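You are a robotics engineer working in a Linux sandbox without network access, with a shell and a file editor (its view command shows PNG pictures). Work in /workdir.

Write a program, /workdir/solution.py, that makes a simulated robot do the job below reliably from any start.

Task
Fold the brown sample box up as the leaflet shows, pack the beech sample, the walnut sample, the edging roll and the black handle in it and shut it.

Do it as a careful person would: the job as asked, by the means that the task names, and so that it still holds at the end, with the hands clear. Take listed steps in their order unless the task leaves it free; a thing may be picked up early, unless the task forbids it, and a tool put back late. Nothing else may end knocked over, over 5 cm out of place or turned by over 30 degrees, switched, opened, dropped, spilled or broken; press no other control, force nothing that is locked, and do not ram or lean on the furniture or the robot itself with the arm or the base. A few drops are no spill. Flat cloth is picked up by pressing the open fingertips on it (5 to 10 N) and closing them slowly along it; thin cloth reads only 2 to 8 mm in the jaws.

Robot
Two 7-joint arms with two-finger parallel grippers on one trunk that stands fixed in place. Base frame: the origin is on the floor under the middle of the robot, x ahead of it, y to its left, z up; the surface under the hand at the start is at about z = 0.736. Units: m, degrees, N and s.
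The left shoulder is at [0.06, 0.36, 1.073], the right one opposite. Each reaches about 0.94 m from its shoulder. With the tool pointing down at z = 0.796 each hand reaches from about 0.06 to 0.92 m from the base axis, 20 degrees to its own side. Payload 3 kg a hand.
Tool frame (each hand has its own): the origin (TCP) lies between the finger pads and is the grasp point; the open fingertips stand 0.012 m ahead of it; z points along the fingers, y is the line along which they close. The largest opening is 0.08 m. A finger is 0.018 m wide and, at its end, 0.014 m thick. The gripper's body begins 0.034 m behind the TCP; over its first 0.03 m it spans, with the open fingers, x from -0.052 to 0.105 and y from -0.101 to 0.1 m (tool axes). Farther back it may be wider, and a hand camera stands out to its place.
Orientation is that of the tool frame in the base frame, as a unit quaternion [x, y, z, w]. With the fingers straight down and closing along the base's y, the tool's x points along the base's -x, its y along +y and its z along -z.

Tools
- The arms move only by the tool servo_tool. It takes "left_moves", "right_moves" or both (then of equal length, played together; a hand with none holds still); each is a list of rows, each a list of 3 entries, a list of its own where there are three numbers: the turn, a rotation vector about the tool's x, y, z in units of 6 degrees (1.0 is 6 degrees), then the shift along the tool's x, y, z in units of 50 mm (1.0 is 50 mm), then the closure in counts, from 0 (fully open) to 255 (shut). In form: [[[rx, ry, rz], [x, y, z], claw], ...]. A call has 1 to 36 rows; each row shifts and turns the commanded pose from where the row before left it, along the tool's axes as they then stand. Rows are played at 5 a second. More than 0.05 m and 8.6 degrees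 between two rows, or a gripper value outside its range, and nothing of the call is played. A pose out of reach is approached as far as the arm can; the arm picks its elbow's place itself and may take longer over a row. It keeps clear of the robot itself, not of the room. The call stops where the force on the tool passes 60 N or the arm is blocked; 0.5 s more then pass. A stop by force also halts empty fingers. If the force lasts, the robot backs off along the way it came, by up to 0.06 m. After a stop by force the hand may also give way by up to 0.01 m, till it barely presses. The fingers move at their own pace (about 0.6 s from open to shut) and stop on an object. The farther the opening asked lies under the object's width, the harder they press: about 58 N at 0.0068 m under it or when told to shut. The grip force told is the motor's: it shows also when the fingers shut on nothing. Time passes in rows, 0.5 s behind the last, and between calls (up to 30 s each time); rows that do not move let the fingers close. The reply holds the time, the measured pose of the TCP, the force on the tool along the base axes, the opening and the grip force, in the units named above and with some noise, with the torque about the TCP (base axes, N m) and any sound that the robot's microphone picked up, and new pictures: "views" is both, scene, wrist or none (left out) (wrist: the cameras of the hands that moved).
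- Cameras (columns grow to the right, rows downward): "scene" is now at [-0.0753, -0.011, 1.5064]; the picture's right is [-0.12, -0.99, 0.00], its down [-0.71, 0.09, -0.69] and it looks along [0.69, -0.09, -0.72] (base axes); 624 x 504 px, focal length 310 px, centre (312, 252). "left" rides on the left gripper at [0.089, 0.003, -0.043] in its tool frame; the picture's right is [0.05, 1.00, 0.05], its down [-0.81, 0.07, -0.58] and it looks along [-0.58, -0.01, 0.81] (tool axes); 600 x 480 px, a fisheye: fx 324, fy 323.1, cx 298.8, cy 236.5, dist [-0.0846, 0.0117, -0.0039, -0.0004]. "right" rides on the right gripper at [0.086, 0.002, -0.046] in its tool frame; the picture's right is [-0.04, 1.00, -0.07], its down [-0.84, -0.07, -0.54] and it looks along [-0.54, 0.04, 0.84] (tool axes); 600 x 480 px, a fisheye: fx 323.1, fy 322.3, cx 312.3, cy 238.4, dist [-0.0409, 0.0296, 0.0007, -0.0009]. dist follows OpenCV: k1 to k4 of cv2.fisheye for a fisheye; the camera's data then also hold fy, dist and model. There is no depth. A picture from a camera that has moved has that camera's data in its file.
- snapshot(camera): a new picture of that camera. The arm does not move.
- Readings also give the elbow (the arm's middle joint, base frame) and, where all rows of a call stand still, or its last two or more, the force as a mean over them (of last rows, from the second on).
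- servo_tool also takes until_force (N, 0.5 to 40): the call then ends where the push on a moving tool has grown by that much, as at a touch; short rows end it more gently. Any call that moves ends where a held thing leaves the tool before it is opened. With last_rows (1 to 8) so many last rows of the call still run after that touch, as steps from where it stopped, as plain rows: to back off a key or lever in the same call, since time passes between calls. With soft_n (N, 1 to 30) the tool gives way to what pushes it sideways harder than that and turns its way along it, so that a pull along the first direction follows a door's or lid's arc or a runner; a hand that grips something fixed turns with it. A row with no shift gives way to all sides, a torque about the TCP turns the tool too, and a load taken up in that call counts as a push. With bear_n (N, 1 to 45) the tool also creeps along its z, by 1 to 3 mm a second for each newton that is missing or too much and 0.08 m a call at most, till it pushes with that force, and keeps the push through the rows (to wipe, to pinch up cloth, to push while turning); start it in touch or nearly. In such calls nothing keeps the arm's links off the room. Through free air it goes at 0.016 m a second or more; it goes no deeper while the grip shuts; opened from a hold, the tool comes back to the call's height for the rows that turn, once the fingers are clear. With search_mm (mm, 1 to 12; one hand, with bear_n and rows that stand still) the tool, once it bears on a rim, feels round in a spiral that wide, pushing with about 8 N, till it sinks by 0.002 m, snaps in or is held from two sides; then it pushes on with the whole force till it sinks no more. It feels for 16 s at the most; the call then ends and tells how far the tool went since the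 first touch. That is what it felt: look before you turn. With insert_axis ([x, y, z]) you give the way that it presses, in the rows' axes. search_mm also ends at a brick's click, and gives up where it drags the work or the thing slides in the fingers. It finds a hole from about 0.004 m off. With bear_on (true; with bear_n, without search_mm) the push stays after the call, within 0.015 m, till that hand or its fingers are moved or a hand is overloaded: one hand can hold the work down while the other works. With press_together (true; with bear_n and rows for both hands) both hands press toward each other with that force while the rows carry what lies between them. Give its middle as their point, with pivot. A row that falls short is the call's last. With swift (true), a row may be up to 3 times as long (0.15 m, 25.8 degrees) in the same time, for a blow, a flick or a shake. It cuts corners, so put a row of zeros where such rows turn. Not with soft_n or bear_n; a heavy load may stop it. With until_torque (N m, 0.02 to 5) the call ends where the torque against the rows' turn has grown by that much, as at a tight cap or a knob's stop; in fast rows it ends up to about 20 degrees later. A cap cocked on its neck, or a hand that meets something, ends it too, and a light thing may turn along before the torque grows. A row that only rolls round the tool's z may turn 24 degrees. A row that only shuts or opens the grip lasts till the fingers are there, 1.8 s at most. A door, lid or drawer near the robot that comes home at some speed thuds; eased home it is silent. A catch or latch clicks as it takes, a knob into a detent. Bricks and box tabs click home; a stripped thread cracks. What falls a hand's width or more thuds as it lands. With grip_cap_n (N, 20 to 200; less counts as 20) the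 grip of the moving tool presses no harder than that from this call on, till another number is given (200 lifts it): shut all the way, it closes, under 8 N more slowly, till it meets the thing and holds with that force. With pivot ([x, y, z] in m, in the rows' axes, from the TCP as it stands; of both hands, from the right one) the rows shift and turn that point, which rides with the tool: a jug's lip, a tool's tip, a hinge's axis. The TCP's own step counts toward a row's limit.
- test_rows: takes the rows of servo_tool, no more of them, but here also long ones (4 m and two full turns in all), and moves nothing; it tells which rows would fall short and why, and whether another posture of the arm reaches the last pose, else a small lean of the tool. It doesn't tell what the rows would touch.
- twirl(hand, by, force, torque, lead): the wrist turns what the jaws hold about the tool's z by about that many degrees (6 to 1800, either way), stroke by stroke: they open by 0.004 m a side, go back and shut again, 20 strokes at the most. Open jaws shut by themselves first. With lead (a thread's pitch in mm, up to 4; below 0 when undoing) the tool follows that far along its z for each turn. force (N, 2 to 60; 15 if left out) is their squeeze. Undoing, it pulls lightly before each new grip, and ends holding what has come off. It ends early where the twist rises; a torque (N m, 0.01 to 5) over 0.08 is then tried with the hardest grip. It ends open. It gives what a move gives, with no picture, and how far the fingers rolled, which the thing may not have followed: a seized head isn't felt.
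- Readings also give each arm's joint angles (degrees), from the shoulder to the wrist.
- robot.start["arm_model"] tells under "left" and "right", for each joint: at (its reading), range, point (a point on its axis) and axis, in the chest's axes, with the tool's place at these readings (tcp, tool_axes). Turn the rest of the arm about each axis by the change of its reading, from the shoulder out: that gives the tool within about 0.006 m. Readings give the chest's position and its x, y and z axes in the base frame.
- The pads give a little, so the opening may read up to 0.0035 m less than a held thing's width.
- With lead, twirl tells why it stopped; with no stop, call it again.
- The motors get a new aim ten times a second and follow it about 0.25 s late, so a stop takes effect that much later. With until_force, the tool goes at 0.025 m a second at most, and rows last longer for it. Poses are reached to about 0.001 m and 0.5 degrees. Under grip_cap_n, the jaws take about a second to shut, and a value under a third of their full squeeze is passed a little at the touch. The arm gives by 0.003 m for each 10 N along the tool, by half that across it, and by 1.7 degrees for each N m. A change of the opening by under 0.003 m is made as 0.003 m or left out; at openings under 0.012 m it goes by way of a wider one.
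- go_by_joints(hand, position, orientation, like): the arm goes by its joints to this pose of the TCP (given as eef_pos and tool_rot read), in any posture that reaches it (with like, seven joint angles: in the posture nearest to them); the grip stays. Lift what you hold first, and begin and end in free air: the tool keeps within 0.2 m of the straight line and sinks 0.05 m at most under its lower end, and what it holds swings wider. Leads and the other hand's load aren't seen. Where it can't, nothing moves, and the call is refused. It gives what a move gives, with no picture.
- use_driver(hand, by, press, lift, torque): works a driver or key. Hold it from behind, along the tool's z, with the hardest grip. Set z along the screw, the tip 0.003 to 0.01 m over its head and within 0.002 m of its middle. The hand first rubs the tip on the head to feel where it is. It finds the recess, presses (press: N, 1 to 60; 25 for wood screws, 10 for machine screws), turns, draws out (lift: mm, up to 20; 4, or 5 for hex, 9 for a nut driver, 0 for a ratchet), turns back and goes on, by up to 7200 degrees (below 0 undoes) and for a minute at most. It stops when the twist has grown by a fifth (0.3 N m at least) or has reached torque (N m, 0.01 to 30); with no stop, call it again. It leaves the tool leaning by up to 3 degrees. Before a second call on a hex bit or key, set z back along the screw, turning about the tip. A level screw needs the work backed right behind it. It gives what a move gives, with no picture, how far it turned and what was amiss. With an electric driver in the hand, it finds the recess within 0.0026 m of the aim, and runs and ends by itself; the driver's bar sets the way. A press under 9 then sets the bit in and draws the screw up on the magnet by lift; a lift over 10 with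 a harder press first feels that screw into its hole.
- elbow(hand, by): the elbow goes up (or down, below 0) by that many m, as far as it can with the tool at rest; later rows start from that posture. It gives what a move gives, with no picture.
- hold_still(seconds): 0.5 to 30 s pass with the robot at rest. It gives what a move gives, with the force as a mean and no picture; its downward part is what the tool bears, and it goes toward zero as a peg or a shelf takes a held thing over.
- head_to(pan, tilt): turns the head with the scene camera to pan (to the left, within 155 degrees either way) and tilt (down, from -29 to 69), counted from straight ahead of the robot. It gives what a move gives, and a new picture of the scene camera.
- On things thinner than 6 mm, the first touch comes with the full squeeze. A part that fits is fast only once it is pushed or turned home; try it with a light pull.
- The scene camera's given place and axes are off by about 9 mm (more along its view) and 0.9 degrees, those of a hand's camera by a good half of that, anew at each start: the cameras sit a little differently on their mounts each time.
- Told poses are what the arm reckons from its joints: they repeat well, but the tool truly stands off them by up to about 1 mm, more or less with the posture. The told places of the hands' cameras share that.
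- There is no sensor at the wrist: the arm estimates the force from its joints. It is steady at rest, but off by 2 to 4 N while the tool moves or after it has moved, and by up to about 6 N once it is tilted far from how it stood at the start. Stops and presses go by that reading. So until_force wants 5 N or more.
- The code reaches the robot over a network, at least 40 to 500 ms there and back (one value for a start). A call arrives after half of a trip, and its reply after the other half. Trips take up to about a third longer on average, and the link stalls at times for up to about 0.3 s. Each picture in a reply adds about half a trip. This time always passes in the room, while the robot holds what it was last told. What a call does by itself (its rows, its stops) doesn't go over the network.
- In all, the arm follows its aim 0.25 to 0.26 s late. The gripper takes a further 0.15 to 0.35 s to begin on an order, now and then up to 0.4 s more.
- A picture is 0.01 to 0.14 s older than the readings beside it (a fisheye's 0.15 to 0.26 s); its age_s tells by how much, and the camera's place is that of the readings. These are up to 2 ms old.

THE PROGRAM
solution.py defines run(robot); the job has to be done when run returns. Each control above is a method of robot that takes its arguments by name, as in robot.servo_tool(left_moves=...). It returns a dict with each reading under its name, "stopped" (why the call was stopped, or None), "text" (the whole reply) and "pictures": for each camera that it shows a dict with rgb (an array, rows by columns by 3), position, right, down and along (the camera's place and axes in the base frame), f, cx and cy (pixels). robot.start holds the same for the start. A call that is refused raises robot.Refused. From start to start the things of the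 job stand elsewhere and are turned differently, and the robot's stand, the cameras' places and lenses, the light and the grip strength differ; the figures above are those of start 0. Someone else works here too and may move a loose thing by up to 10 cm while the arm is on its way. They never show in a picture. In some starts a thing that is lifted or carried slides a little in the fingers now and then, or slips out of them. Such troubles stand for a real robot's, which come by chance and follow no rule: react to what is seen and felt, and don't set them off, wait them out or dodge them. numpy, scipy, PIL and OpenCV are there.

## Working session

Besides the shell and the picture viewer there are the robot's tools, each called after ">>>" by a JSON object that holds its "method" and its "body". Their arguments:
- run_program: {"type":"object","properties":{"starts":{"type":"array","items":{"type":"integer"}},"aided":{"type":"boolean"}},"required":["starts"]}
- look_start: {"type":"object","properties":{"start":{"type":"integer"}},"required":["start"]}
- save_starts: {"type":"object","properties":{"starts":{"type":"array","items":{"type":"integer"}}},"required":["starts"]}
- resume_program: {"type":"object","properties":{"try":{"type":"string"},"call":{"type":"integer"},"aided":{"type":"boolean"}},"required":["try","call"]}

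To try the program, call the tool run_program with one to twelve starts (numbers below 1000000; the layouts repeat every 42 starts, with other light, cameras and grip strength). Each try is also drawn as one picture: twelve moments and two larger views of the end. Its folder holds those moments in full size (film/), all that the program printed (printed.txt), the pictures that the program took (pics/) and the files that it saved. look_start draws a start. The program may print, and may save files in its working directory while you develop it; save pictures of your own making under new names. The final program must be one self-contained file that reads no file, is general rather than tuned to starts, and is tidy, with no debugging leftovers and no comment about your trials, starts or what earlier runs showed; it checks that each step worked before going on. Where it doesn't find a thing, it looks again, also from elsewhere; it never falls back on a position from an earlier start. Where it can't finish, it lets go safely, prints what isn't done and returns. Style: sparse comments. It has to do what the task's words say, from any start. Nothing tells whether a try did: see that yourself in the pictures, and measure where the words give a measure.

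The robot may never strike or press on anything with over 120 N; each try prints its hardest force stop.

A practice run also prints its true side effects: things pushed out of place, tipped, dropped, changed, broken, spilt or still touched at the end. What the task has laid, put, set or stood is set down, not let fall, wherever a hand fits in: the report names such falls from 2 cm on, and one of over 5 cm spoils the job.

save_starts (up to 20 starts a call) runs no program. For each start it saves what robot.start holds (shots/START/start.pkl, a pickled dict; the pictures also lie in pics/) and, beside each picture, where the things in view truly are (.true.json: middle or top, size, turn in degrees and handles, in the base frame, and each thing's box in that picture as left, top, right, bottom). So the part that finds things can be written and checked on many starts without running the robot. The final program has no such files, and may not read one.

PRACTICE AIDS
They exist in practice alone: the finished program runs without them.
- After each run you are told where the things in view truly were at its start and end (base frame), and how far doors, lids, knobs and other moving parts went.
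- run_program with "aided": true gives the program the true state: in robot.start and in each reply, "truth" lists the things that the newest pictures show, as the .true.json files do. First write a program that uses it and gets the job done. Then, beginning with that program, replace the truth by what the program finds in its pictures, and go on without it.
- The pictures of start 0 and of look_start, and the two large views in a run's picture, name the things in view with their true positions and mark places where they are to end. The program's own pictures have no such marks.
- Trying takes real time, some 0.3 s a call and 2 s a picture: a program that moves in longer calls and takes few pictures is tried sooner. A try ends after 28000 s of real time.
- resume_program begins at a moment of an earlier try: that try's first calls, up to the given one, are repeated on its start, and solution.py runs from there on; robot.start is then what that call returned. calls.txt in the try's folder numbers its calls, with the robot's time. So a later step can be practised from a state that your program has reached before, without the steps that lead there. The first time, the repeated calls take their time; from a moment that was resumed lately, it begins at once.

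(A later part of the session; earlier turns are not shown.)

```bash
cd /workdir; cat src/d_items.py src/e_place.py
```

```text
# Each item's usual size, and its colour less that of the card.
ITEMS = {'beech sample': ((60, 45, 18), (0.35, 0.14, -0.04)), 'walnut sample': ((60, 45, 18), (-0.3, 0.15, -0.03)),
         'edging roll': ((48, 48, 19.5), (0.55, -0.15, -0.24)), 'black handle': ((80, 20, 12), (-0.6, -0.15, -0.24))}
SURVEY_SPOTS = [((700, -40), 195), ((700, -250), 180), ((520, -260), 180), ((520, -80), 180)]


def item_marks(name, size, eye=None):
    """The edges of an item's top, and of its foot on the sides that face the eye."""
    length, width, height = size
    if name == 'edging roll':
        rim = circle(np.zeros(3), length / 2, 24)[:, :2]
        lines = [rim, 0.46 * rim[::-2]]
    elif name == 'black handle':
        outline = mirrored([(40, -10), (40, -2), (37, -2), (37, 10), (26, 10), (26, -2)])
        lines = [np.array(outline + outline[:1]) * (length / 80, 1)]
    else:
        lines = [ring(-length / 2, length / 2, -width / 2, width / 2)]
    marks = np.concatenate([trace(line, height, 5) for line in lines])
    if eye is None or name == 'edging roll':
        return marks
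    facing = np.sum(np.cross(marks[:, 3:6], UP) * (eye - marks[:, :3]), axis=1) > 0.15 * eye[2]
    return np.r_[marks, marks[facing] * (1, 1, 0, 1, 1, 1, 1)]


def circle(place, radius, count=36):
    return place + radius * np.column_stack([*cs(np.linspace(0, 360, count + 1)), np.zeros(count + 1)])


def item_colours(view, name, frame):
    marks = item_marks(name, ITEMS[name][0])
    within = marks[:, :3] + (3.5 if name == 'black handle' else 7) * np.cross(UP, marks[:, 3:6])
    return view.colour_at(apply(frame, within)), view.colour_at(circle(frame[:3, 3], 50))


def fit_item(view, name, frame, card, reach=6, swing=7.5):
    """The item's best fit within `reach` and `swing` of a frame, and a score for its edges and its colour."""
    usual, colour = np.array(ITEMS[name][0]), card + ITEMS[name][1]
    yaws = [0] if name == 'edging roll' else np.arange(-swing, swing + 1, 7.5)
    contours, results = view.contours, []
    for start in [frame, frame @ pose((0, -6, 0), rz(180))][:2 if name == 'black handle' else 1]:
        marks = item_marks(name, usual, apply(inverse(start), view.eye))
        for guess, scale in product(sweep(contours, marks, start, reach, 2.5, yaws, 3.0, 2), (0.94, 0.98, 1.02, 1.06)):
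            size = usual * (scale, scale, 1)
            marks = item_marks(name, size, apply(inverse(guess), view.eye))
            T = sweep(contours, marks, guess, 3, 1, (-5, -2.5, 0, 2.5, 5), 2.0)[0]
            seen = agreement(contours, moved(T, marks), 2.0)
            results.append((Block(T, size), seen.sum() / max(len(seen), 0.75 * len(marks))))
    item, score = max(results, key=lambda result: result[1])
    own, ground = item_colours(view, name, item.frame)
    ground_is_card = np.linalg.norm((ground - card)[1:]) < 0.04
    own[0] += card[0] - ground[0] - (0.1 if ground_is_card else 0.3)
    unlike = np.linalg.norm((own - colour) / (0.5 if name == 'black handle' else 0.2, 0.09, 0.09))
    return item, score - 0.2 * max(0, unlike - 1.3)


def edges_run_on(view, name, item):
    """How far the edges go on past the item's ends, as those of a longer thing would."""
    marks = item_marks(name, item.size, apply(inverse(item.frame), view.eye))
    ends = [item.frame @ pose((s * item.size[0], 0, 0)) for s in (1, -1)]
    return max(agreement(view.contours, moved(T, marks), 2.0).sum() for T in ends) / len(marks)


def in_sight(view, place):
    return sample(view.clear, view.project(circle(place, 45))).all() and np.linalg.norm(place - view.eye) < 480


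def search_item(views, plan, name, card, allowed):
    """The item's best fit anywhere on the bench where `allowed` says it can be, and its score."""
    usual, colour = ITEMS[name]
    middle = pose((670, -100, plan.level))
    bench = plan.colour_at(apply(middle, shell((-270, 130), (-150, 0), (0, 1))))
    yaws = np.arange(0, {'edging roll': 1, 'black handle': 360}.get(name, 180), 12)
    ground, results = cv2.blur(plan.colour, (5, 5)), [(None, 0.0)]
    for T in sweep(plan.toned(card + colour - bench), item_marks(name, usual)[::2], middle, 430, 5, yaws, 1.5, 60):
        place = T[:3, 3]
        nearest = sorted((view for view in views if in_sight(view, place)),
                         key=lambda view: np.linalg.norm(view.eye - place))[:2]
        round_it = sample(ground, plan.project(circle(place, 55)))
        plain = np.linalg.norm((round_it[:, None] - (bench, card))[..., 1:], axis=2).min(1) < 0.06
        if nearest and len(results) < 10 and plain.mean() > 0.35 and allowed(place):
            items, scores = zip(*(fit_item(view, name, T, card) for view in nearest))
            apart = np.linalg.norm(items[0].place - items[-1].place)
            doubt = 0.01 * max(0, apart - 5) + max(0, edges_run_on(nearest[0], name, items[0]) - 0.15)
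            results.append((items[0], np.mean(scores) - doubt - 0.3 * max(0, 0.7 - plain.mean())))
    return max(results, key=lambda result: result[1])


class Workplace:
    """What is known of the box and the things round it, and the ways of finding it out."""

    def __init__(self, robot):
        self.rig = Rig(robot)
        self.left, self.right = self.rig.left, self.rig.right
        self.hands = {1: self.left, -1: self.right}
        self.box = pose((0, 0, 736))
        self.folds = dict.fromkeys(PANELS, 0.0)
        self.stand, self.items = None, {}

    @property
    def yaw(self):
        return wrap(heading(self.box), 60)

    def on_bench(self, x, y, yaw):
        return pose((x, y, self.box[2, 3]), rz(yaw))

    def at(self, point, R, jaw=None, tip=TIP):
        return self.box @ pose(point, R, tip), jaw

    def shift(self, hand, by, **options):
        hand.shift(self.box[:3, :3] @ np.array(by, float), **options)

    def height(self, hand, tip=TIP):
        return apply(hand.pose, tip)[2] - self.box[2, 3]

    def rise(self, hand, height=130):
        if self.height(hand) < height - 2:
            hand.shift(UP * (height + self.box[2, 3] - apply(hand.aim, TIP)[2]))

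    def rest(self, *hands):
        for hand in hands:
            self.rise(hand)
        self.rig.move({hand: hand.route(pose((440, 560 * hand.side, self.box[2, 3] + 260), down(180)), 80)
                       for hand in hands})

    def require(self, holds, problem):
        if not holds:
            raise Failed(problem)

    def touch(self, hand, spot, R, jaw=60, level=CARD):
        """Sets the fingertips on the card at a known level, which also tells the bench's height."""
        tip = (9 if R[2, 0] < -0.05 else 0, 0, 12)
        hand.move(self.at((*spot, level + 55), R, jaw, tip), self.at((*spot, level + 9), R, jaw, tip))
        hand.move(self.at((*spot, level - 3), R, jaw, tip), step=1.5)
        for _ in range(3):
            if hand.give[2] > 1.8:
                break
            hand.shift(-3 * UP, step=1.5)
        self.require(hand.give[2] > 1.8, 'the fingers did not meet the card')
        if level == CARD:
            self.box = pose(UP * (self.height(hand, tip) - CARD)) @ self.box

    def view(self, hand=None):
        camera, hidden = hand.name if hand else 'scene', []
        self.rig.wait(0.5)
        picture = self.rig.call('snapshot', camera=camera)['pictures'][camera]
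        for other in (self.left, self.right):
            blocks = finger_blocks(other.gap) + ([] if other is hand else BODY + BRACKET)
            hidden += [apply(other.pose, shell(*np.add(block, (-4, 4)), spacing=30)) for block in blocks]
        return View(picture, hand.mount if hand else np.eye(4), hidden)

    def hover(self, hand, point, azimuth, height=190):
        """A view from as nearly above the point as the arm comes with ease."""
        shoulder = apply(self.rig.chest, 1000 * hand.model['point'][0])[:2]
        way = np.minimum(point[:2], 700) - shoulder
        x, y = shoulder + way * min(1, 720 / np.linalg.norm(way))
        hand.travel(pose((x, y, self.box[2, 3] + height), down(azimuth), TIP), 80)
        return self.view(hand)

    def marks(self, view, names=PANELS, folds=None):
        return box_marks(folds or self.folds, apply(inverse(self.box), view.eye), names)

    def measure_fold(self, view, name, angles=range(0, 125, 2)):
        def support(angle):
            marks = self.marks(view, [name] if name[0] == 'side' else carried_by(name), {**self.folds, name: angle})
            seen = agreement(view, moved(self.box, marks))
            return seen.sum() / (len(seen) + 4) - 1e-4 * abs(angle - self.folds[name])

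        self.folds[name] = max(angles, key=support)
        return self.folds[name]

    def look(self, hand, *changed):
        """Finds the box by the panels that have not changed, then the fold angles of those that have."""
        view = self.view(hand)
        loose = [('side', s) for s in (1, -1) if self.folds['side', s] > 45 > self.folds['front']]
        moving = [name for parent in (*changed, *loose) for name in carried_by(parent)]
        marks = self.marks(view, [name for name in PANELS if name not in moving])
        box, score = locate(view, marks, self.box, 18, 6, (-3, 0, 3), 4.0, trust=0.01)
        if score < 0.55:
            far, far_score = locate(view, marks, self.box, 120, 10, np.arange(-30, 31, 5), 5.0)
            if far_score > score + 0.15:
                box, score = far, far_score
        self.score = score
        self.require(score > 0.35, 'the box is not where it should be')
        self.box = box
        for name in changed:
            self.measure_fold(view, name, range(-40 if name[0] == 'ear' else 0, 125, 2))
        return view

    def find_box(self):
        """Finds the box roughly with the head's camera."""
        for pan, tilt in ((3, 48), (20, 52), (-14, 44)):
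            self.rig.call('head_to', pan=pan, tilt=tilt)
            view = self.view()
            marks = box_marks(self.folds, 1000 * UP)
            box, score = locate(view, marks[marks[:, 6] == 0], self.on_bench(600, 120, 0), 300, 15,
                                np.arange(0, 360, 6), 3.0)
            if score > 0.4:
                self.box = box
                return view
        raise Failed('the box was not found')

    def find_stand(self, scene, views):
        rough, _ = locate(scene, STAND_MARKS, self.on_bench(850, 150, 0), 300, 12, np.arange(-16, 17, 4), 2.0)
        view = max(views, key=lambda view: len(agreement(view, moved(rough, STAND_MARKS))))
        foot, score = locate(view, STAND_MARKS, rough, 48, 6, (-3, 0, 3), 3.0)
        self.require(score > 0.5, "the leaflet's stand was not found")
        self.stand = Block(foot @ pose(R=ry(27), at=(-100, 0, 0)), (200, 420, 297))

    def search(self, hand, views, names):
        """Looks for items in the views and returns the names of those that it did not find."""
        plan, missing = Plan(views, self.box[2, 3]), list(names)
        for name in names:
            taken = [self.stand] + [item for other, item in self.items.items() if other not in missing]
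            item, score = search_item(views, plan, name, hand.card_colour,
                                      lambda place: clearance([place + 8 * UP], taken) > 4)
            if score > 0.45:
                self.items[name] = item
                missing.remove(name)
        return missing

    def find_items(self, names, views=()):
        right, views = self.right, list(views)
        self.rest(self.left)
        self.rise(right)
        over_box = [(apply(self.box, (0, y, 0)), azimuth) for y, azimuth in ((10, 280), (-120, 200), (-60, 330))]
        further = [((660, -380), 215), ((640, -200), 270), ((420, -180), 300)]
        for spots in ([] if views else SURVEY_SPOTS, over_box, further):
            views += [self.hover(right, spot, azimuth, 200) for spot, azimuth in spots]
            names = self.search(right, views, names)
            if not names:
                return
        raise Failed(f'the {names[0]} was not found')

    def sees_item(self, hand, name):
        view = self.view(hand)
        item, score = fit_item(view, name, self.items[name].frame, hand.card_colour, 15, 30)
        if score > 0.42:
            self.items[name] = item
        return score > 0.42

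    def find_item(self, hand, name):
        if not self.sees_item(hand, name):
            self.find_items([name])

    def survey(self):
        left, right = self.left, self.right
        self.rest(left, right)
        scene = self.find_box()
        views = {left: [self.hover(left, apply(self.box, (0, y, 0)), azimuth)
                        for y, azimuth in ((160, 185), (-40, 185), (20, 35))]}
        self.box = max((locate(view, FLAT_MARKS, self.box @ flip, 45, 7.5, (-4, 0, 4), 4.0)
                        for view, flip in product(views[left], (pose(), pose((0, 140, 0), rz(180))))),
                       key=lambda found: found[1])[0]
        R = down(120 - self.yaw)
        left.travel(*self.at((0, 30, 45), R, 60))
        self.require(not left.lower(*self.at((0, 30, -35), R)), 'the fingers did not meet the card')
        self.box = pose(UP * (self.height(left) - CARD)) @ self.box
        self.touch(left, (0, 30), R)
        self.rest(left)
        spots = [(apply(self.box, (0, 120, 0)), 325), (apply(self.box, (0, -40, 0)), 215)] + SURVEY_SPOTS
        views[right] = [self.hover(right, spot, azimuth, 200) for spot, azimuth in spots]
        self.box, score = calibrate(views, self.box)
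        self.require(score > 0.6, 'the cameras do not agree on the blank')
        for hand, own in views.items():
            hand.mount = own[0].mount
            hand.card_colour = Plan(own, self.box[2, 3]).colour_at(apply(self.box, shell((-70, 70), (-70, 70), (0, 1))))
        self.find_stand(scene, views[left] + views[right])
        self.find_items(ITEMS, views[right])
        return score
```

```bash
cd /workdir; cat src/f_job.py
```

```text
SIDES_PLACE, FRONT_PLACE, WINGS_PLACE, LID_PLACE = (540, 110, 100), (500, 140, 128), (660, 100, 100), (550, 70, 10)
SLOTS = {'beech sample': (-16, 40, 274), 'walnut sample': (10, -28, 285),
         'edging roll': (51, 22, 207), 'black handle': (-53, -20, 282)}
AJAR = {'back': 78, 'lid': 52, 'flap': 58}
DWELL = 7


def lid_point(back, lid, along, inward=0.0):
    (cb, sb), (c, s) = cs(back), cs(back + lid)
    return np.array([0, END_Y + WALL * cb + along * c - inward * s, CARD / 2 + WALL * sb + along * s + inward * c])


class Job(Workplace):
    # Holding and moving the box

    def hold(self, hand, spot, R, against=(0, 0), force=33, level=CARD):
        free = hand.force
        self.touch(hand, spot, R, level=level)
        hand.shift(-force / 3 * UP, step=4)
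        felt = self.box[:3, :3].T @ hand.force
        deeper = np.clip((force - felt[2] + free[2]) / 2.5, -3, 19 - hand.give[2])
        self.shift(hand, (*(felt[:2] + 3 * np.array(against)) / 3.5, -deeper), step=3)

    def pinch(self, s, y, azimuth, lean=0, z=30):
        hand, R = self.hands[s], down(azimuth, lean)
        hand.move(self.at((s * 90, y, 80), R, 50), self.at((s * 90, y, 62), R, 50), step=20)
        self.require(hand.lower(*self.at((s * 88, y, z), R)), 'the fingers did not pass the side wall')
        hand.move(self.at((s * SIDE_X, y, z), R, 25))
        hand.grip(0, grip_cap_n=30, may_stop=True)
        self.require(1 < hand.gap < 6, 'the side wall is not between the fingers')

    def let_go(self, hand, height=90):
        hand.grip(50, may_stop=True)
        self.rise(hand, height)

    def carry(self, place):
        hand, first, last = self.right, self.box, self.on_bench(*place)
        grasp = inverse(first) @ hand.aim
        count = 1 + int(max(abs(place[2] - self.yaw) / 4, np.linalg.norm(last[:3, 3] - first[:3, 3]) / 15))
        hand.move(*[(pose(UP) @ blend(first, last, k / count) @ grasp, None) for k in range(1, count + 1)],
                  may_stop=True)
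        reached = hand.aim @ inverse(grasp)
        self.box = self.on_bench(*reached[:2, 3], heading(reached))

    def place_box(self, place):
        right, goal = self.right, self.on_bench(*place)
        for _ in range(4):
            if np.linalg.norm(self.box[:3, 3] - goal[:3, 3]) < 20 and abs(self.yaw - place[2]) < 5:
                return
            azimuth, y = (90, 30) if min(self.yaw, place[2]) > 75 else (270, -30)
            y, lean = (y, 10) if place is SIDES_PLACE else (0, 0)
            self.rest(self.left)
            right.travel(*self.at((-70, y, 130), down(azimuth, lean), 80))
            self.look(right)
            self.pinch(-1, y, azimuth, lean)
            if self.folds['side', 1] < 45:
                self.carry(self.first_place())
            self.carry(place)
            self.let_go(right)
            right.travel(*self.at((-50, y, 130), down(azimuth), 80))
            self.look(right)
        raise Failed('the box could not be moved into place')

    def first_place(self):
        return (np.interp(self.yaw, (60, 100, 145), (580, 540, 500)),
                np.interp(self.yaw, (20, 70, 110, 145), (150, 110, 110, 130)), self.yaw)

    def first_fold(self):
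        """Where along the first side the right hand works and how it is turned; where and how the left holds."""
        if self.yaw > 90:
            return 50, 90, (55, -22), down(-30, 15)
        if self.yaw > 40:
            return -50, 90 if self.yaw > 75 else 270, (55, 28), down(30, 15)
        return -50, 270, (52, 68), down(60, 15)

    def slide_blank(self):
        """Draws the blank nearer under the fingertips if the first fold is out of reach."""
        left = self.left
        for _ in range(10):
            self.hover(left, apply(self.box, (0, 30, 0)), 180, 150)
            self.look(left)
            along, azimuth, spot, R = self.first_fold()
            side = self.hinge(('side', -1), along, azimuth)
            holds = [self.at((*spot, z), R)[0] for z in (0, 130)]
            if (left.reaches(*holds) and self.right.reaches(side(65, 0)[0], side(0, 0)[0], side(-45, 0, 15)[0])
                    and self.stand.distance(apply(holds[0], BODY_POINTS)) > 8):
                return
            way = self.on_bench(*self.first_place())[:3, 3] - self.box[:3, 3]
            self.hold(left, (0, 30), down(180 - self.yaw, 10), force=22)
            left.shift(way * min(1, 60 / np.linalg.norm(way)), step=4)
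            self.rise(left, 40)
        raise Failed('the blank lies out of reach')

    # Folding

    def hinge(self, name, along, azimuth):
        """Gives waypoints for the shut fingers' inner edge: (out from the crease, up, roll outward)."""
        _, crease, direction, _ = PANELS[name]
        frame = pose((crease[0] or along, crease[1] or along, 0), rz(direction))
        tip = (0, -14 * np.sign(cs(azimuth - direction)[1]), 12)
        return lambda out, up, roll=0: (self.box @ frame @ pose((out, 0, up), ry(roll) @ down(azimuth - direction), tip), 0)

    def lever(self, hand, name, spot, width, squeeze):
        """Lifts a flat panel's edge by the friction of a fingertip pressed against it."""
        outward = self.box[:3, :3] @ rz(PANELS[name][2])[:, 0]
        hand.move(spot(width + 10, 25), spot(width + 10, 8), step=25)
        hand.move(spot(width + 10, -2), step=1.2)
        bench = self.height(hand)
        hand.move(spot(width + 7, bench - 0.5), step=3)
        free, reach = hand.force @ outward, width - 2
        for _ in range(6):
            hand.move(spot(reach, bench - 1), step=3)
            give = hand.give @ outward
            pressed = (give + (hand.force @ outward - free) / 3.4) / 2
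            if pressed > squeeze:
                break
            reach = max(width - 16, reach - squeeze - 0.9 + max(pressed, 0))
        crease, radius = reach + give - width, width - give

        def arc(angle, extra=0):
            c, s = cs(angle)
            return spot(crease + (radius + extra) * c + CARD * s, bench - 1.2 + (radius + extra) * s, 0.15 * angle)

        hand.move(*[arc(angle) for angle in range(6, 49, 6)], *[arc(48)] * 12)
        hand.move(arc(36, 2), arc(26, 6), spot(crease + width + 6, 12, 8))
        self.box = pose(np.clip(crease, -5, 5) * outward) @ self.box

    def fold_over(self, hand, spot, width, top):
        """Pushes a lifted panel on to the angle `top` and keeps it there while the crease sets."""
        def push(angle):
            c, s = cs(angle)
            roll = np.interp(angle, (20, 50, 95, 125, 160), (14, 22, 26, 24, 17))
            return spot((width - 10) * c + 1.5 * s, 1.5 + (width - 10) * s - 1.5 * c, roll)

        hand.move(spot(width + 4, 6, 10), spot(width - 6, 7, 12), *map(push, np.linspace(20, top - 12, 9)), step=6)
        hand.move(push(top), step=3)
        self.rig.wait(DWELL)
        hand.move(*map(push, np.linspace(top, top / 2, 5)), step=10)
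        hand.move(spot(40, 40, 25), spot(45, 80, 10), spot(42, 110, 10))

    def stand_up(self, hand, name, along, azimuth, width, top, least):
        middle = self.hinge(name, along / 5 if name[0] == 'side' else along, azimuth)
        spot = self.hinge(name, along, azimuth)
        hand.travel(*spot(width + 10, 110))
        if self.folds[name]:
            self.measure_fold(self.view(hand), name)
        for squeeze in (3.5, 4.5):
            if self.folds[name] < 22:
                self.lever(hand, name, middle, width, squeeze)
            self.folds[name] = 0.57 * top
            self.fold_over(hand, spot, width, top)
            if self.measure_fold(self.view(hand), name) > least:
                return
        raise Failed('a panel does not stand up')

    def fold_side(self, s):
        if s < 0:
            self.slide_blank()
            along, azimuth, spot, R = self.first_fold()
        else:
            self.place_box(SIDES_PLACE)
            along, azimuth, spot, R = -52, 90, (-40, 35), down(150)
        holder = self.hands[-s]
        holder.travel(*self.at((*spot, 130), R, 80))
        self.look(holder)
        self.hold(holder, spot, R, (s, 0))
        self.stand_up(self.hands[s], ('side', s), along, azimuth, WALL, 161, 78)
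        self.folds['ear', s, 1] = self.folds['ear', s, -1] = -26
        self.shift(self.hands[s], (s * 60, 0, 0))
        self.rise(holder, 100)

    def fold_ear(self, s, e):
        hand, outward, top = self.hands[s], np.array([0.0, e, 0.0]), 153 + 3 * e
        c, sn = cs(86)
        upward, inward = np.array([s * c, 0, sn]), np.array([-s * sn, 0, c])

        def push(angle, up, roll, jaw, off=0, radius=43):
            c, sn = cs(angle)
            behind = 1.5 + off + 7 * abs(c) + 9 * abs(sn)
            point = (s * SIDE_X, e * EAR_Y, 1.5) + up * upward + radius * (c * outward + sn * inward)
            return self.at(point + behind * (sn * outward - c * inward), ry(s * roll) @ down(90), jaw,
                           (0, -s * (jaw / 2 + 7), 12))

        def over(angle, up=25):
            return push(angle, up, 5, 52, radius=40)

        self.place_box(SIDES_PLACE)
        self.part_hands()
        self.rig.move({other: other.route(*self.at((side * 160, side * s * e * 90, 120), down(90), 50))
                       for side, other in self.hands.items()})
        self.left.settle()
        self.right.settle()
        self.look(self.hands[s * e])
        self.pinch(-s, -e * 45, 90)
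        hand.move(push(-30, 85, 19, 0, 10), push(-30, 21, 19, 0, 10), step=20)
        hand.move(*[push(angle, 21, 19, 0) for angle in range(-30, 81, 10)])
        hand.move(push(88, 24, 8, 0), push(88, 24, 6, 26), *[push(88, 24, 5, 52)] * 2)
        hand.move(*map(over, np.linspace(100, top, 6)))
        self.rig.wait(DWELL)
        hand.move(*map(over, np.linspace(top, 60, 6)), over(60, 100))
        self.folds['ear', s, e] = 90
        self.let_go(self.hands[-s])
        self.part_hands()
        self.shift(self.hands[-s], (-s * 130, 0, 0))
        hand.move(self.at((s * 50, 10 + 35 * e, 130), down(90), 80))
        self.look(hand, ('side', s), ('ear', s, e))
        self.require(self.folds['ear', s, e] > 70, 'the ear does not stay in')

    def part_hands(self):
        paths = {}
        for s, hand in self.hands.items():
            way = max(0, 170 - s * apply(inverse(self.box), hand.aim[:3, 3])[0])
            paths[hand] = [(pose(s * way * self.box[:3, 0]) @ hand.aim, None)]
        self.rig.move(paths)

    def fold_front(self):
        left, right = self.left, self.right
        self.place_box(FRONT_PLACE)
        right.travel(*self.at((-80, 45, 110), down(90, 20)))
        self.pinch(-1, 45, 90, 20)
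        holding = right.aim

        def outer(x, y, z, roll, jaw):
            return self.at((x, y, z), rx(roll) @ down(0), jaw, (0, -jaw / 2 - 14, 12))

        def inner(y, z, roll, jaw, closed=None):
            return self.at((30, y, z), rx(roll) @ down(0), jaw if closed is None else closed, (0, jaw / 2, 12))

        def lift(by):
            return pose(self.box[:3, :3] @ (0.08 * max(by, 0), 0, by)) @ holding, None

        def wall(angle):
            radius, (c, s) = np.interp(angle, (15, 40, 60, 90), (93, 91, 91, 92)), cs(angle)
            return outer(np.interp(angle, (30, 90), (-18, 30)), -END_Y - radius * c, radius * s,
                         min(30, 0.4 * angle + 17), np.interp(angle, (45, 85), (0, 44)))

        def rim(angle):
            c, s = cs(angle)
            return outer(30, -83 + 42 * s - 1.5 * c, 50.4 + 42 * c + 1.5 * s, 30, 44)

        left.travel(*self.at((40, -200, 120), down(0), 80))
        self.look(left)
        self.rig.move({left: [outer(-18, -195, 60, 20, 0), outer(-18, -195, 13, 20, 0)], right: [lift(0), lift(40)]},
                      step=15)
        left.move(outer(-18, -178, 13, 20, 0), step=5)
        self.rig.move({left: [outer(-18, -173, 22, 22, 0)], right: [lift(-4)]}, step=5)
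        left.move(*map(wall, range(15, 86, 5)))
        left.move(*map(rim, range(6, 61, 6)))
        for step in ((-88, 38, 30, 44), (-86, 32, 26, 44), (-86, 30, 18, 44), (-86, 28, 10, 39), (-85, 26, 0, 34),
                     (-84, 20, 0, 28), (-84, 10, -3, 28)):
            left.move(inner(*step), step=6, swing=4, grip_cap_n=200)
            self.require(left.give[2] < 9, 'the inner wall jams')
        clicks = self.rig.clicks
        left.move(*[inner(-83, 10, -3, 20, 0)] * 3, may_stop=True)
        left.move(*[inner(-83, 10, 0, jaw, 0) for jaw in (14, 14, 14, 10, 10)], may_stop=True)
        left.move(*[inner(-83, 10, 0, 10, 0)] * 3, grip_cap_n=20, may_stop=True)
        for z in (0, -4, -7, -10):
            left.move(inner(-83, z, 0, 10, 0), step=1.5, may_stop=True)
            if left.force[2] > 38:
                break
        left.grip(40, may_stop=True)
        self.require(self.rig.clicks > clicks, 'the tabs did not click home')
        self.folds.update({name: 90 for wall in ('front', ('side', 1), ('side', -1)) for name in carried_by(wall)})
        self.rise(left)
        self.look(left)
        self.rest(left)
        self.let_go(right)

    def fold_wing(self, s):
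        holder = self.hands[-s]
        spot, R = ((68, 200), down(0, 18)) if s < 0 else ((-45, 165), down(180, 15))
        self.place_box(WINGS_PLACE)
        self.part_hands()
        holder.travel(*self.at((*spot, 130), R, 80))
        self.look(holder)
        self.hold(holder, spot, R, (s, 0))
        self.stand_up(self.hands[s], ('wing', s), 240 + 5 * s, 90, 42.1, 158, 80)
        self.shift(self.hands[s], (s * 60, 0, 0))
        self.rise(holder)

    def fold_flap(self):
        left, right = self.left, self.right
        self.place_box(LID_PLACE)
        right.travel(*self.at((0, 150, 130), down(270), 80))
        self.look(right)
        self.hold(right, (0, 145), down(270, 10), (0, 1))
        self.stand_up(left, 'flap', 0, 180, 41.9, 102, 40)
        self.shift(left, (0, 60, 20))
        self.rise(right)

    def behind_lid(self, back, lid, roll, along, jaw=0):
        """The left fingers under the lid: by their shanks while it is low, then by their tips."""
        R = rx(-roll) @ down(180)
        if back + lid + roll < 90:
            point = lid_point(back, lid, 155, -1.5) + (155 - along) * R[:, 2]
        else:
            point = lid_point(back, lid, along, -1.5)
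        return self.at(point, R, jaw, (0, -13 - jaw / 2, 12))

    def lid_swing(self, back, jaw=0):
        return self.behind_lid(back, 0, np.interp(back, (25, 40), (50, 58)),
                               np.interp(back, (25, 45, 90), (140, 120, 85)), jaw)

    def fold_back(self):
        left, right = self.left, self.right
        self.place_box(LID_PLACE)
        right.travel(*self.at((-70, -20, 130), down(270), 80))
        self.look(right)
        self.pinch(-1, -40, 270, z=33)
        holding, edge = right.aim, apply(self.box, (0, -83, 0))

        def tipped(angle, waypoint):
            return pose(edge, turn(angle * self.box[:3, 0]), edge) @ waypoint[0], waypoint[1]

        def under(angle, back, lid, along):
            return tipped(angle, self.behind_lid(back, lid, 58 + angle, along))
< truncated lines 319-337 >
...ng

    def obstacles(self, name):
        blocks = [self.stand] + [item for other, item in self.items.items() if other != name]
        if self.folds['front'] > 45:
            walls = [(SIDE_X, 0, 4, 166), (-SIDE_X, 0, 4, 166), (0, -EAR_Y, 176, 10), (0, EAR_Y, 176, 4)]
            blocks += [Block(self.box @ pose((x, y, 0)), (length, width, 50)) for x, y, length, width in walls]
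            blocks.append(Block(self.box @ pose((0, END_Y, 0), rx(self.folds['back']), (0, -165, 0)), (170, 170, 45)))
        return blocks

    def grasps(self, name, leans):
        """Yields (cost, pose in the item's frame, opening, width) for the ways to take an item."""
        length, width, height = self.items[name].size
        sides = [(0, width), (180, width)] + [(90, length), (270, length)] * bool(any(leans) and length < 70)
        skews = (0, 20, -20, 40, -40)[:1 if not any(leans) else 5 if name == 'black handle' else 3]
        ways = [(side + skew, (span + 18 * abs(cs(skew)[1])) / cs(skew)[0], abs(skew) / 2 + (span - width) / 2)
                for (side, span), skew in product(sides, skews)]
        if name == 'edging roll':
            ways = [(azimuth, width, 0) for azimuth in range(0, 360, 20)]
        for (azimuth, span, cost), lean, spare in product(ways, leans, (30, 14)):
            for short in (0, 10) if lean < -20 and name != 'edging roll' else (0,):
                grasp = pose((0, 0, 0.36 * height), down(azimuth, lean), (9 * np.sign(lean), 0, 12))
                grasp[:2, 3] -= apply(grasp, (0, 0, 6))[:2] + short * np.array(cs(90 * round(azimuth / 90)))
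                yield cost + abs(lean) / 2 + (spare < 20) * 4 + short, grasp, min(80, span + spare)

    def best_grasp(self, hand, name, leans=(0,)):
        item, options = self.items[name], []
        for cost, grasp, jaw in self.grasps(name, leans):
            T = item.frame @ grasp
            room = clearance(apply(T, gripper_points(jaw)), self.obstacles(name))
            twist = abs(wrap(heading(T) - hand.mid_azimuth))
            if room > 1 and twist < 140:
                options.append((cost + 2 * max(0, 12 - room) + twist / 40, grasp, jaw))
        for _, grasp, jaw in sorted(options, key=lambda option: option[0]):
            if hand.reaches(item.frame @ grasp, self.above(item.frame @ grasp)):
                return grasp, jaw
        return None

    @staticmethod
    def above(T):
        return pose(30 * UP) @ T @ pose((0, 0, -70))

    def work_zone(self):
        """Distance map (5 mm cells from x = 0, y = -700) to all that the box and the fingers will sweep."""
        outline = np.array([(*corner, 0) for panel in PANELS.values() for corner in panel[3]])
        stops = [self.box] + [self.on_bench(*place) for place in
                              (self.first_place(), SIDES_PLACE, FRONT_PLACE, WINGS_PLACE, LID_PLACE)]
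        along = self.first_fold()[0]
        shapes = [apply(stops[0], [(-175, along - 12, 0), (-175, along + 12, 0), (0, along, 0)]),
                  apply(stops[4], [(-163, 193, 0), (-163, 217, 0), (0, 205, 0)])]
        for leg, (first, last) in enumerate(zip(stops, stops[1:])):
            shape = outline if leg < 3 else np.maximum(outline, (-200, -85, 0))
            shapes += [apply(blend(first, last, share), shape) for share in np.linspace(0, 1, 16)]
        free = np.ones((280, 240), np.uint8)
        for shape in shapes:
            cv2.fillConvexPoly(free, cv2.convexHull(np.round((shape[:, :2] + (0, 700)) / 5).astype(np.int32)), 0)
        distance = 5 * cv2.distanceTransform(free, cv2.DIST_L2, 5)
        return lambda points: map_coordinates(distance, [(points[:, 1] + 700) / 5, points[:, 0] / 5], order=1).min()

    def parking(self, hand, name, grasp, zone):
        item, options = self.items[name], []
        rightmost = min([-185] + [other.place[1] for other in self.items.values()])
        fingers = apply(grasp, gripper_points(min(80, item.size[0] + 12)))
        twist = heading(grasp)
        for x in range(440, 790, 20):
            for y in np.arange(-80, rightmost - 1, -15):
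                for azimuth in 180 - hand.side * np.arange(0, 226 if hand is self.left else 181, 45):
                    spot = Block(self.on_bench(x, y, azimuth - twist), item.size)
                    points = spot.points()
                    if zone(points) < 22:
                        continue
                    room = min(clearance(points, self.obstacles(name)) - 8,
                               clearance(apply(spot.frame, fingers), self.obstacles(name)))
                    if room > 4:
                        way = np.linalg.norm(spot.place - item.place)
                        turned = abs(azimuth - wrap(heading(item.frame @ grasp), hand.mid_azimuth))
                        options.append((way + turned / 3 + 6 * max(0, 30 - room), spot))
        for _, spot in sorted(options, key=lambda option: option[0]):
            upright = pose(spot.place + (25, 0, 0), down(250), TIP)
            if hand.reaches(spot.frame @ grasp) and self.right.reaches(upright):
                return spot
        return None

    def pick(self, hand, name, leans=(0,)):
        """Takes an item, looking at it from above and once more from close by. Gives the grasp."""
        for _ in range(6):
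            plan = self.best_grasp(hand, name, leans)
            self.require(plan, f'the {name} cannot be reached')
            before = self.items[name]
            self.rest(self.hands[-hand.side])
            self.rise(hand, 110)
            hand.travel(self.above(before.frame @ plan[0]), 80)
            self.find_item(hand, name)
            plan = self.best_grasp(hand, name, leans)
            if not plan or np.linalg.norm(self.above(self.items[name].frame @ plan[0])[:3, 3] - hand.aim[:3, 3]) > 60:
                continue
            item, (grasp, jaw) = self.items[name], plan
            T = item.frame @ grasp
            hand.move(*hand.route(self.above(T)), (T @ pose((0, 0, -26)), None), step=20)
            if self.sees_item(hand, name) and np.linalg.norm(self.items[name].place - item.place) < 9:
                self.items[name] = item
                hand.grip(jaw)
                if hand.lower(T):
                    hand.grip(0, grip_cap_n=30, may_stop=True)
                    if hand.gap > 4:
                        hand.picked_at = T
                        return grasp
                    hand.grip(jaw)
            hand.move((self.above(T), None))
        raise Failed(f'the {name} could not be taken')

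    def put(self, hand, T, lift):
        """Carries what the hand holds at that height over the bench and sets it down at T."""
        hand.move((pose(UP * (hand.picked_at[2, 3] + lift - hand.aim[2, 3])) @ hand.aim, None), step=15)
        hand.move(*hand.route(pose(UP * (hand.aim[2, 3] - T[2, 3])) @ T), step=25)
        self.require(hand.gap > 4, 'the item slipped from the fingers')
        hand.move((pose(22 * UP) @ T, None), step=12)
        hand.lower(pose(-0.5 * UP) @ T)
        hand.picked_at = None
        hand.grip(min(80, hand.gap + 9), may_stop=True)
        self.rise(hand, 100)

    def clear_bench(self, names=ITEMS):
        """Sets aside what lies in the way of the folding or too far off for an upright grasp."""
        zone, leans = self.work_zone(), (0, 12, 18, -15, -25, -35, -42)

        def can_move(hand, name):
            plan = self.best_grasp(hand, name, leans)
            return plan and self.parking(hand, name, plan[0], zone)

        for _ in range(8):
            todo = [name for name in names if not self.best_grasp(self.right, name)
                    or self.folds['front'] < 45 and zone(self.items[name].points()) < 12]
            hand, name = next((job for job in product((self.right, self.left), todo) if can_move(*job)), (None, None))
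            if name is None:
                break
            grasp = self.pick(hand, name, leans)
            spot = self.parking(hand, name, grasp, zone)
            self.require(spot, f'there is no room for the {name}')
            self.put(hand, spot.frame @ grasp, 68 if self.folds['front'] > 45 else 32)
            self.items[name] = spot
            hand.grip(80)
            self.find_item(hand, name)
        self.require(not todo, 'there is no room to fold the box')
        self.rest(self.right)

    def room_in_box(self, name):
        """How far an item keeps from the back wall and from where the wings and the flap will be."""
        item = self.items[name]
        points = circle(item.place, item.size[0] / 2) if name == 'edging roll' else item.points()
        return np.min((80, 73) - np.abs(apply(inverse(self.box), points)[:, :2] - (0, 5)))

    def pack(self, name):
        hand = self.right
        self.place_box(LID_PLACE)
        if not self.best_grasp(hand, name):
            if self.room_in_box(name) > -10:
                return
            self.clear_bench([name])
        grasp = self.pick(hand, name)
        x, y, azimuth = SLOTS[name]
        spot = self.box @ pose((x, y, CARD), rz(azimuth - heading(grasp)))
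        self.put(hand, spot @ grasp, 68)
        self.items[name] = Block(spot, self.items[name].size)
        hand.travel(*self.at((0, 10, 130), down(270), 80))
        self.look(hand)
        self.find_item(hand, name)
        self.require(self.room_in_box(name) > -2, f'the {name} does not lie clear inside the box')

    # Shutting

    def shut(self):
        left, right = self.left, self.right

        def cradle(angle):
            """The open left jaws astride the lid's crease: one finger on the back wall, one on the lid."""
            c, s = cs(180 - angle)
            roll = 180 - angle + np.degrees(np.arcsin((12.3 * c - 1.5 * s) / 80))
            return self.at((0, END_Y + 1.5, 40), rx(-roll) @ down(180), 80, (0, 40, 12))

        def tuck(angle, flap, radius=31, off=1.5):
            c, s = cs(flap)
            point = lid_point(90, angle - 90, FLAP_Y - LID_Y) + (0, radius * c + off * s, radius * s - off * c)
            return self.at(point, down(270, 25), 0, (-9, 0, 12))

        if self.folds['lid'] < 10:
            self.place_box(LID_PLACE)
        right.travel(*self.at((0, -130, 130), down(270, 40), 60))
        self.hold(right, (0, -79), down(270, 40), force=12, level=WALL + CARD)
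        left.settle()
        self.folds.update(AJAR)
        left.move(self.at((0, 340, 110), rx(-45) @ down(180), 0),
                  *[self.lid_swing(back, np.interp(back, (40, 80), (0, 80))) for back in range(25, 91, 5)])
        left.move(*[self.behind_lid(90, lid, 58, 84, 80) for lid in range(5, 31, 5)])
        left.move(*map(cradle, (125, 130, 135, 139)), step=6)
        self.rig.wait(3)
        self.shift(right, (0, 0, 8))
        right.move(self.at((0, -150, 90), down(270, 35), 0), self.at((0, -150, 165), down(270, 25)))
        left.move(*map(cradle, (144, 150, 157)), step=4)
        right.move(tuck(147, 200, off=12), tuck(157, 200, off=12), step=12)
        right.move(*[tuck(157, flap) for flap in (210, 220, 230, 240, 250, 258, 266)], step=4)
        for angle, flap, radius in ((160, 269, 31), (163, 271, 29), (166, 272, 22), (169, 272, 15)):
            self.rig.move({left: [cradle(angle)], right: [tuck(angle, flap, radius)]}, step=3)
            self.require(left.give[2] < 5, 'the lid jams')
        self.shift(right, (0, -30, 15))
        left.move(cradle(175), cradle(180), step=3)
        self.rig.wait(DWELL)
        self.shift(left, (0, 10, 25))
        self.rest(left)
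        right.travel(*self.at((0, -110, 130), down(270, 10), 80))
        self.rig.wait(5)
        self.require(self.is_shut(right), 'the lid does not stay shut')
        self.rest(right)

    def is_shut(self, hand):
        """Whether the lid lies level and hides all that is in the box."""
        self.folds.update(back=90, lid=90, flap=90)
        view = self.look(hand)
        self.measure_fold(view, 'lid', range(72, 96))
        face = view.project(apply(self.box, shell((-70, 70), (-55, -12), (WALL, WALL + CARD), 1.5)))
        self.clutter = np.linalg.norm(sample(smooth(view.contours.field, 2), face), axis=1).mean()
        if self.clutter > 0.07:
            self.folds.update(AJAR)
        return self.folds['lid'] > 86

    # The whole job

    def stand_back(self):
        """Sets down what is held, lets go of the box and takes both hands away."""
        for hand in sorted((self.left, self.right), key=self.height, reverse=True):
            with suppress(Failed):
                if hand.picked_at is not None and hand.gap > 4:
                    self.put(hand, hand.picked_at, max(25, hand.aim[2, 3] - hand.picked_at[2, 3]))
            hand.picked_at = None
            with suppress(Failed):
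                if hand.gap > hand.jaw + 1.5:
                    hand.grip(min(80, hand.gap + 25), may_stop=True)
                hand.move((hand.aim @ pose((0, 0, -50)), None), step=15)
            with suppress(Failed):
                self.rest(hand)
            hand.settle()

    def find_box_again(self):
        if self.stand is None:
            return
        try:
            self.hover(self.right, self.box[:3, 3], 250, 230)
            self.look(self.right)
        except Failed:
            self.rest(self.right)
            self.find_box()
            self.hover(self.right, self.box[:3, 3], 250, 230)
            self.look(self.right)
        self.rest(self.right)

    def steps(self):
        yield 'finding the things', self.survey
        yield 'making room', self.clear_bench
        for s in (-1, 1):
            yield 'folding the sides', partial(self.fold_side, s)
        for s, e in ((-1, -1), (1, 1), (-1, 1), (1, -1)):
            yield 'folding the ears', partial(self.fold_ear, s, e)
        yield 'folding the front wall', self.fold_front
        for s in (-1, 1):
            yield 'folding the lid wings', partial(self.fold_wing, s)
        yield 'folding the lid flap', self.fold_flap
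        yield 'folding the back wall', self.fold_back
        for name in SLOTS:
            yield f'packing the {name}', partial(self.pack, name)
        yield 'shutting the box', self.shut

    def attempt(self, step):
        """Tries a step up to four times. Gives what went wrong last, or None once it has worked."""
        problem = None
        for _ in range(4):
            try:
                if problem:
                    self.find_box_again()
                step()
                return None
            except Failed as failure:
                problem = str(failure)
                self.stand_back()
        return problem


def run(robot):
    job = Job(robot)
    steps = list(job.steps())
    for index, (name, step) in enumerate(steps):
        problem = job.attempt(step)
        if problem:
            remaining = dict.fromkeys(title for title, _ in steps[index:])
            print(f'Stopped while {name}: {problem}. Not done: {", ".join(remaining)}.')
            return
    print('The box is folded, packed and shut.')
```

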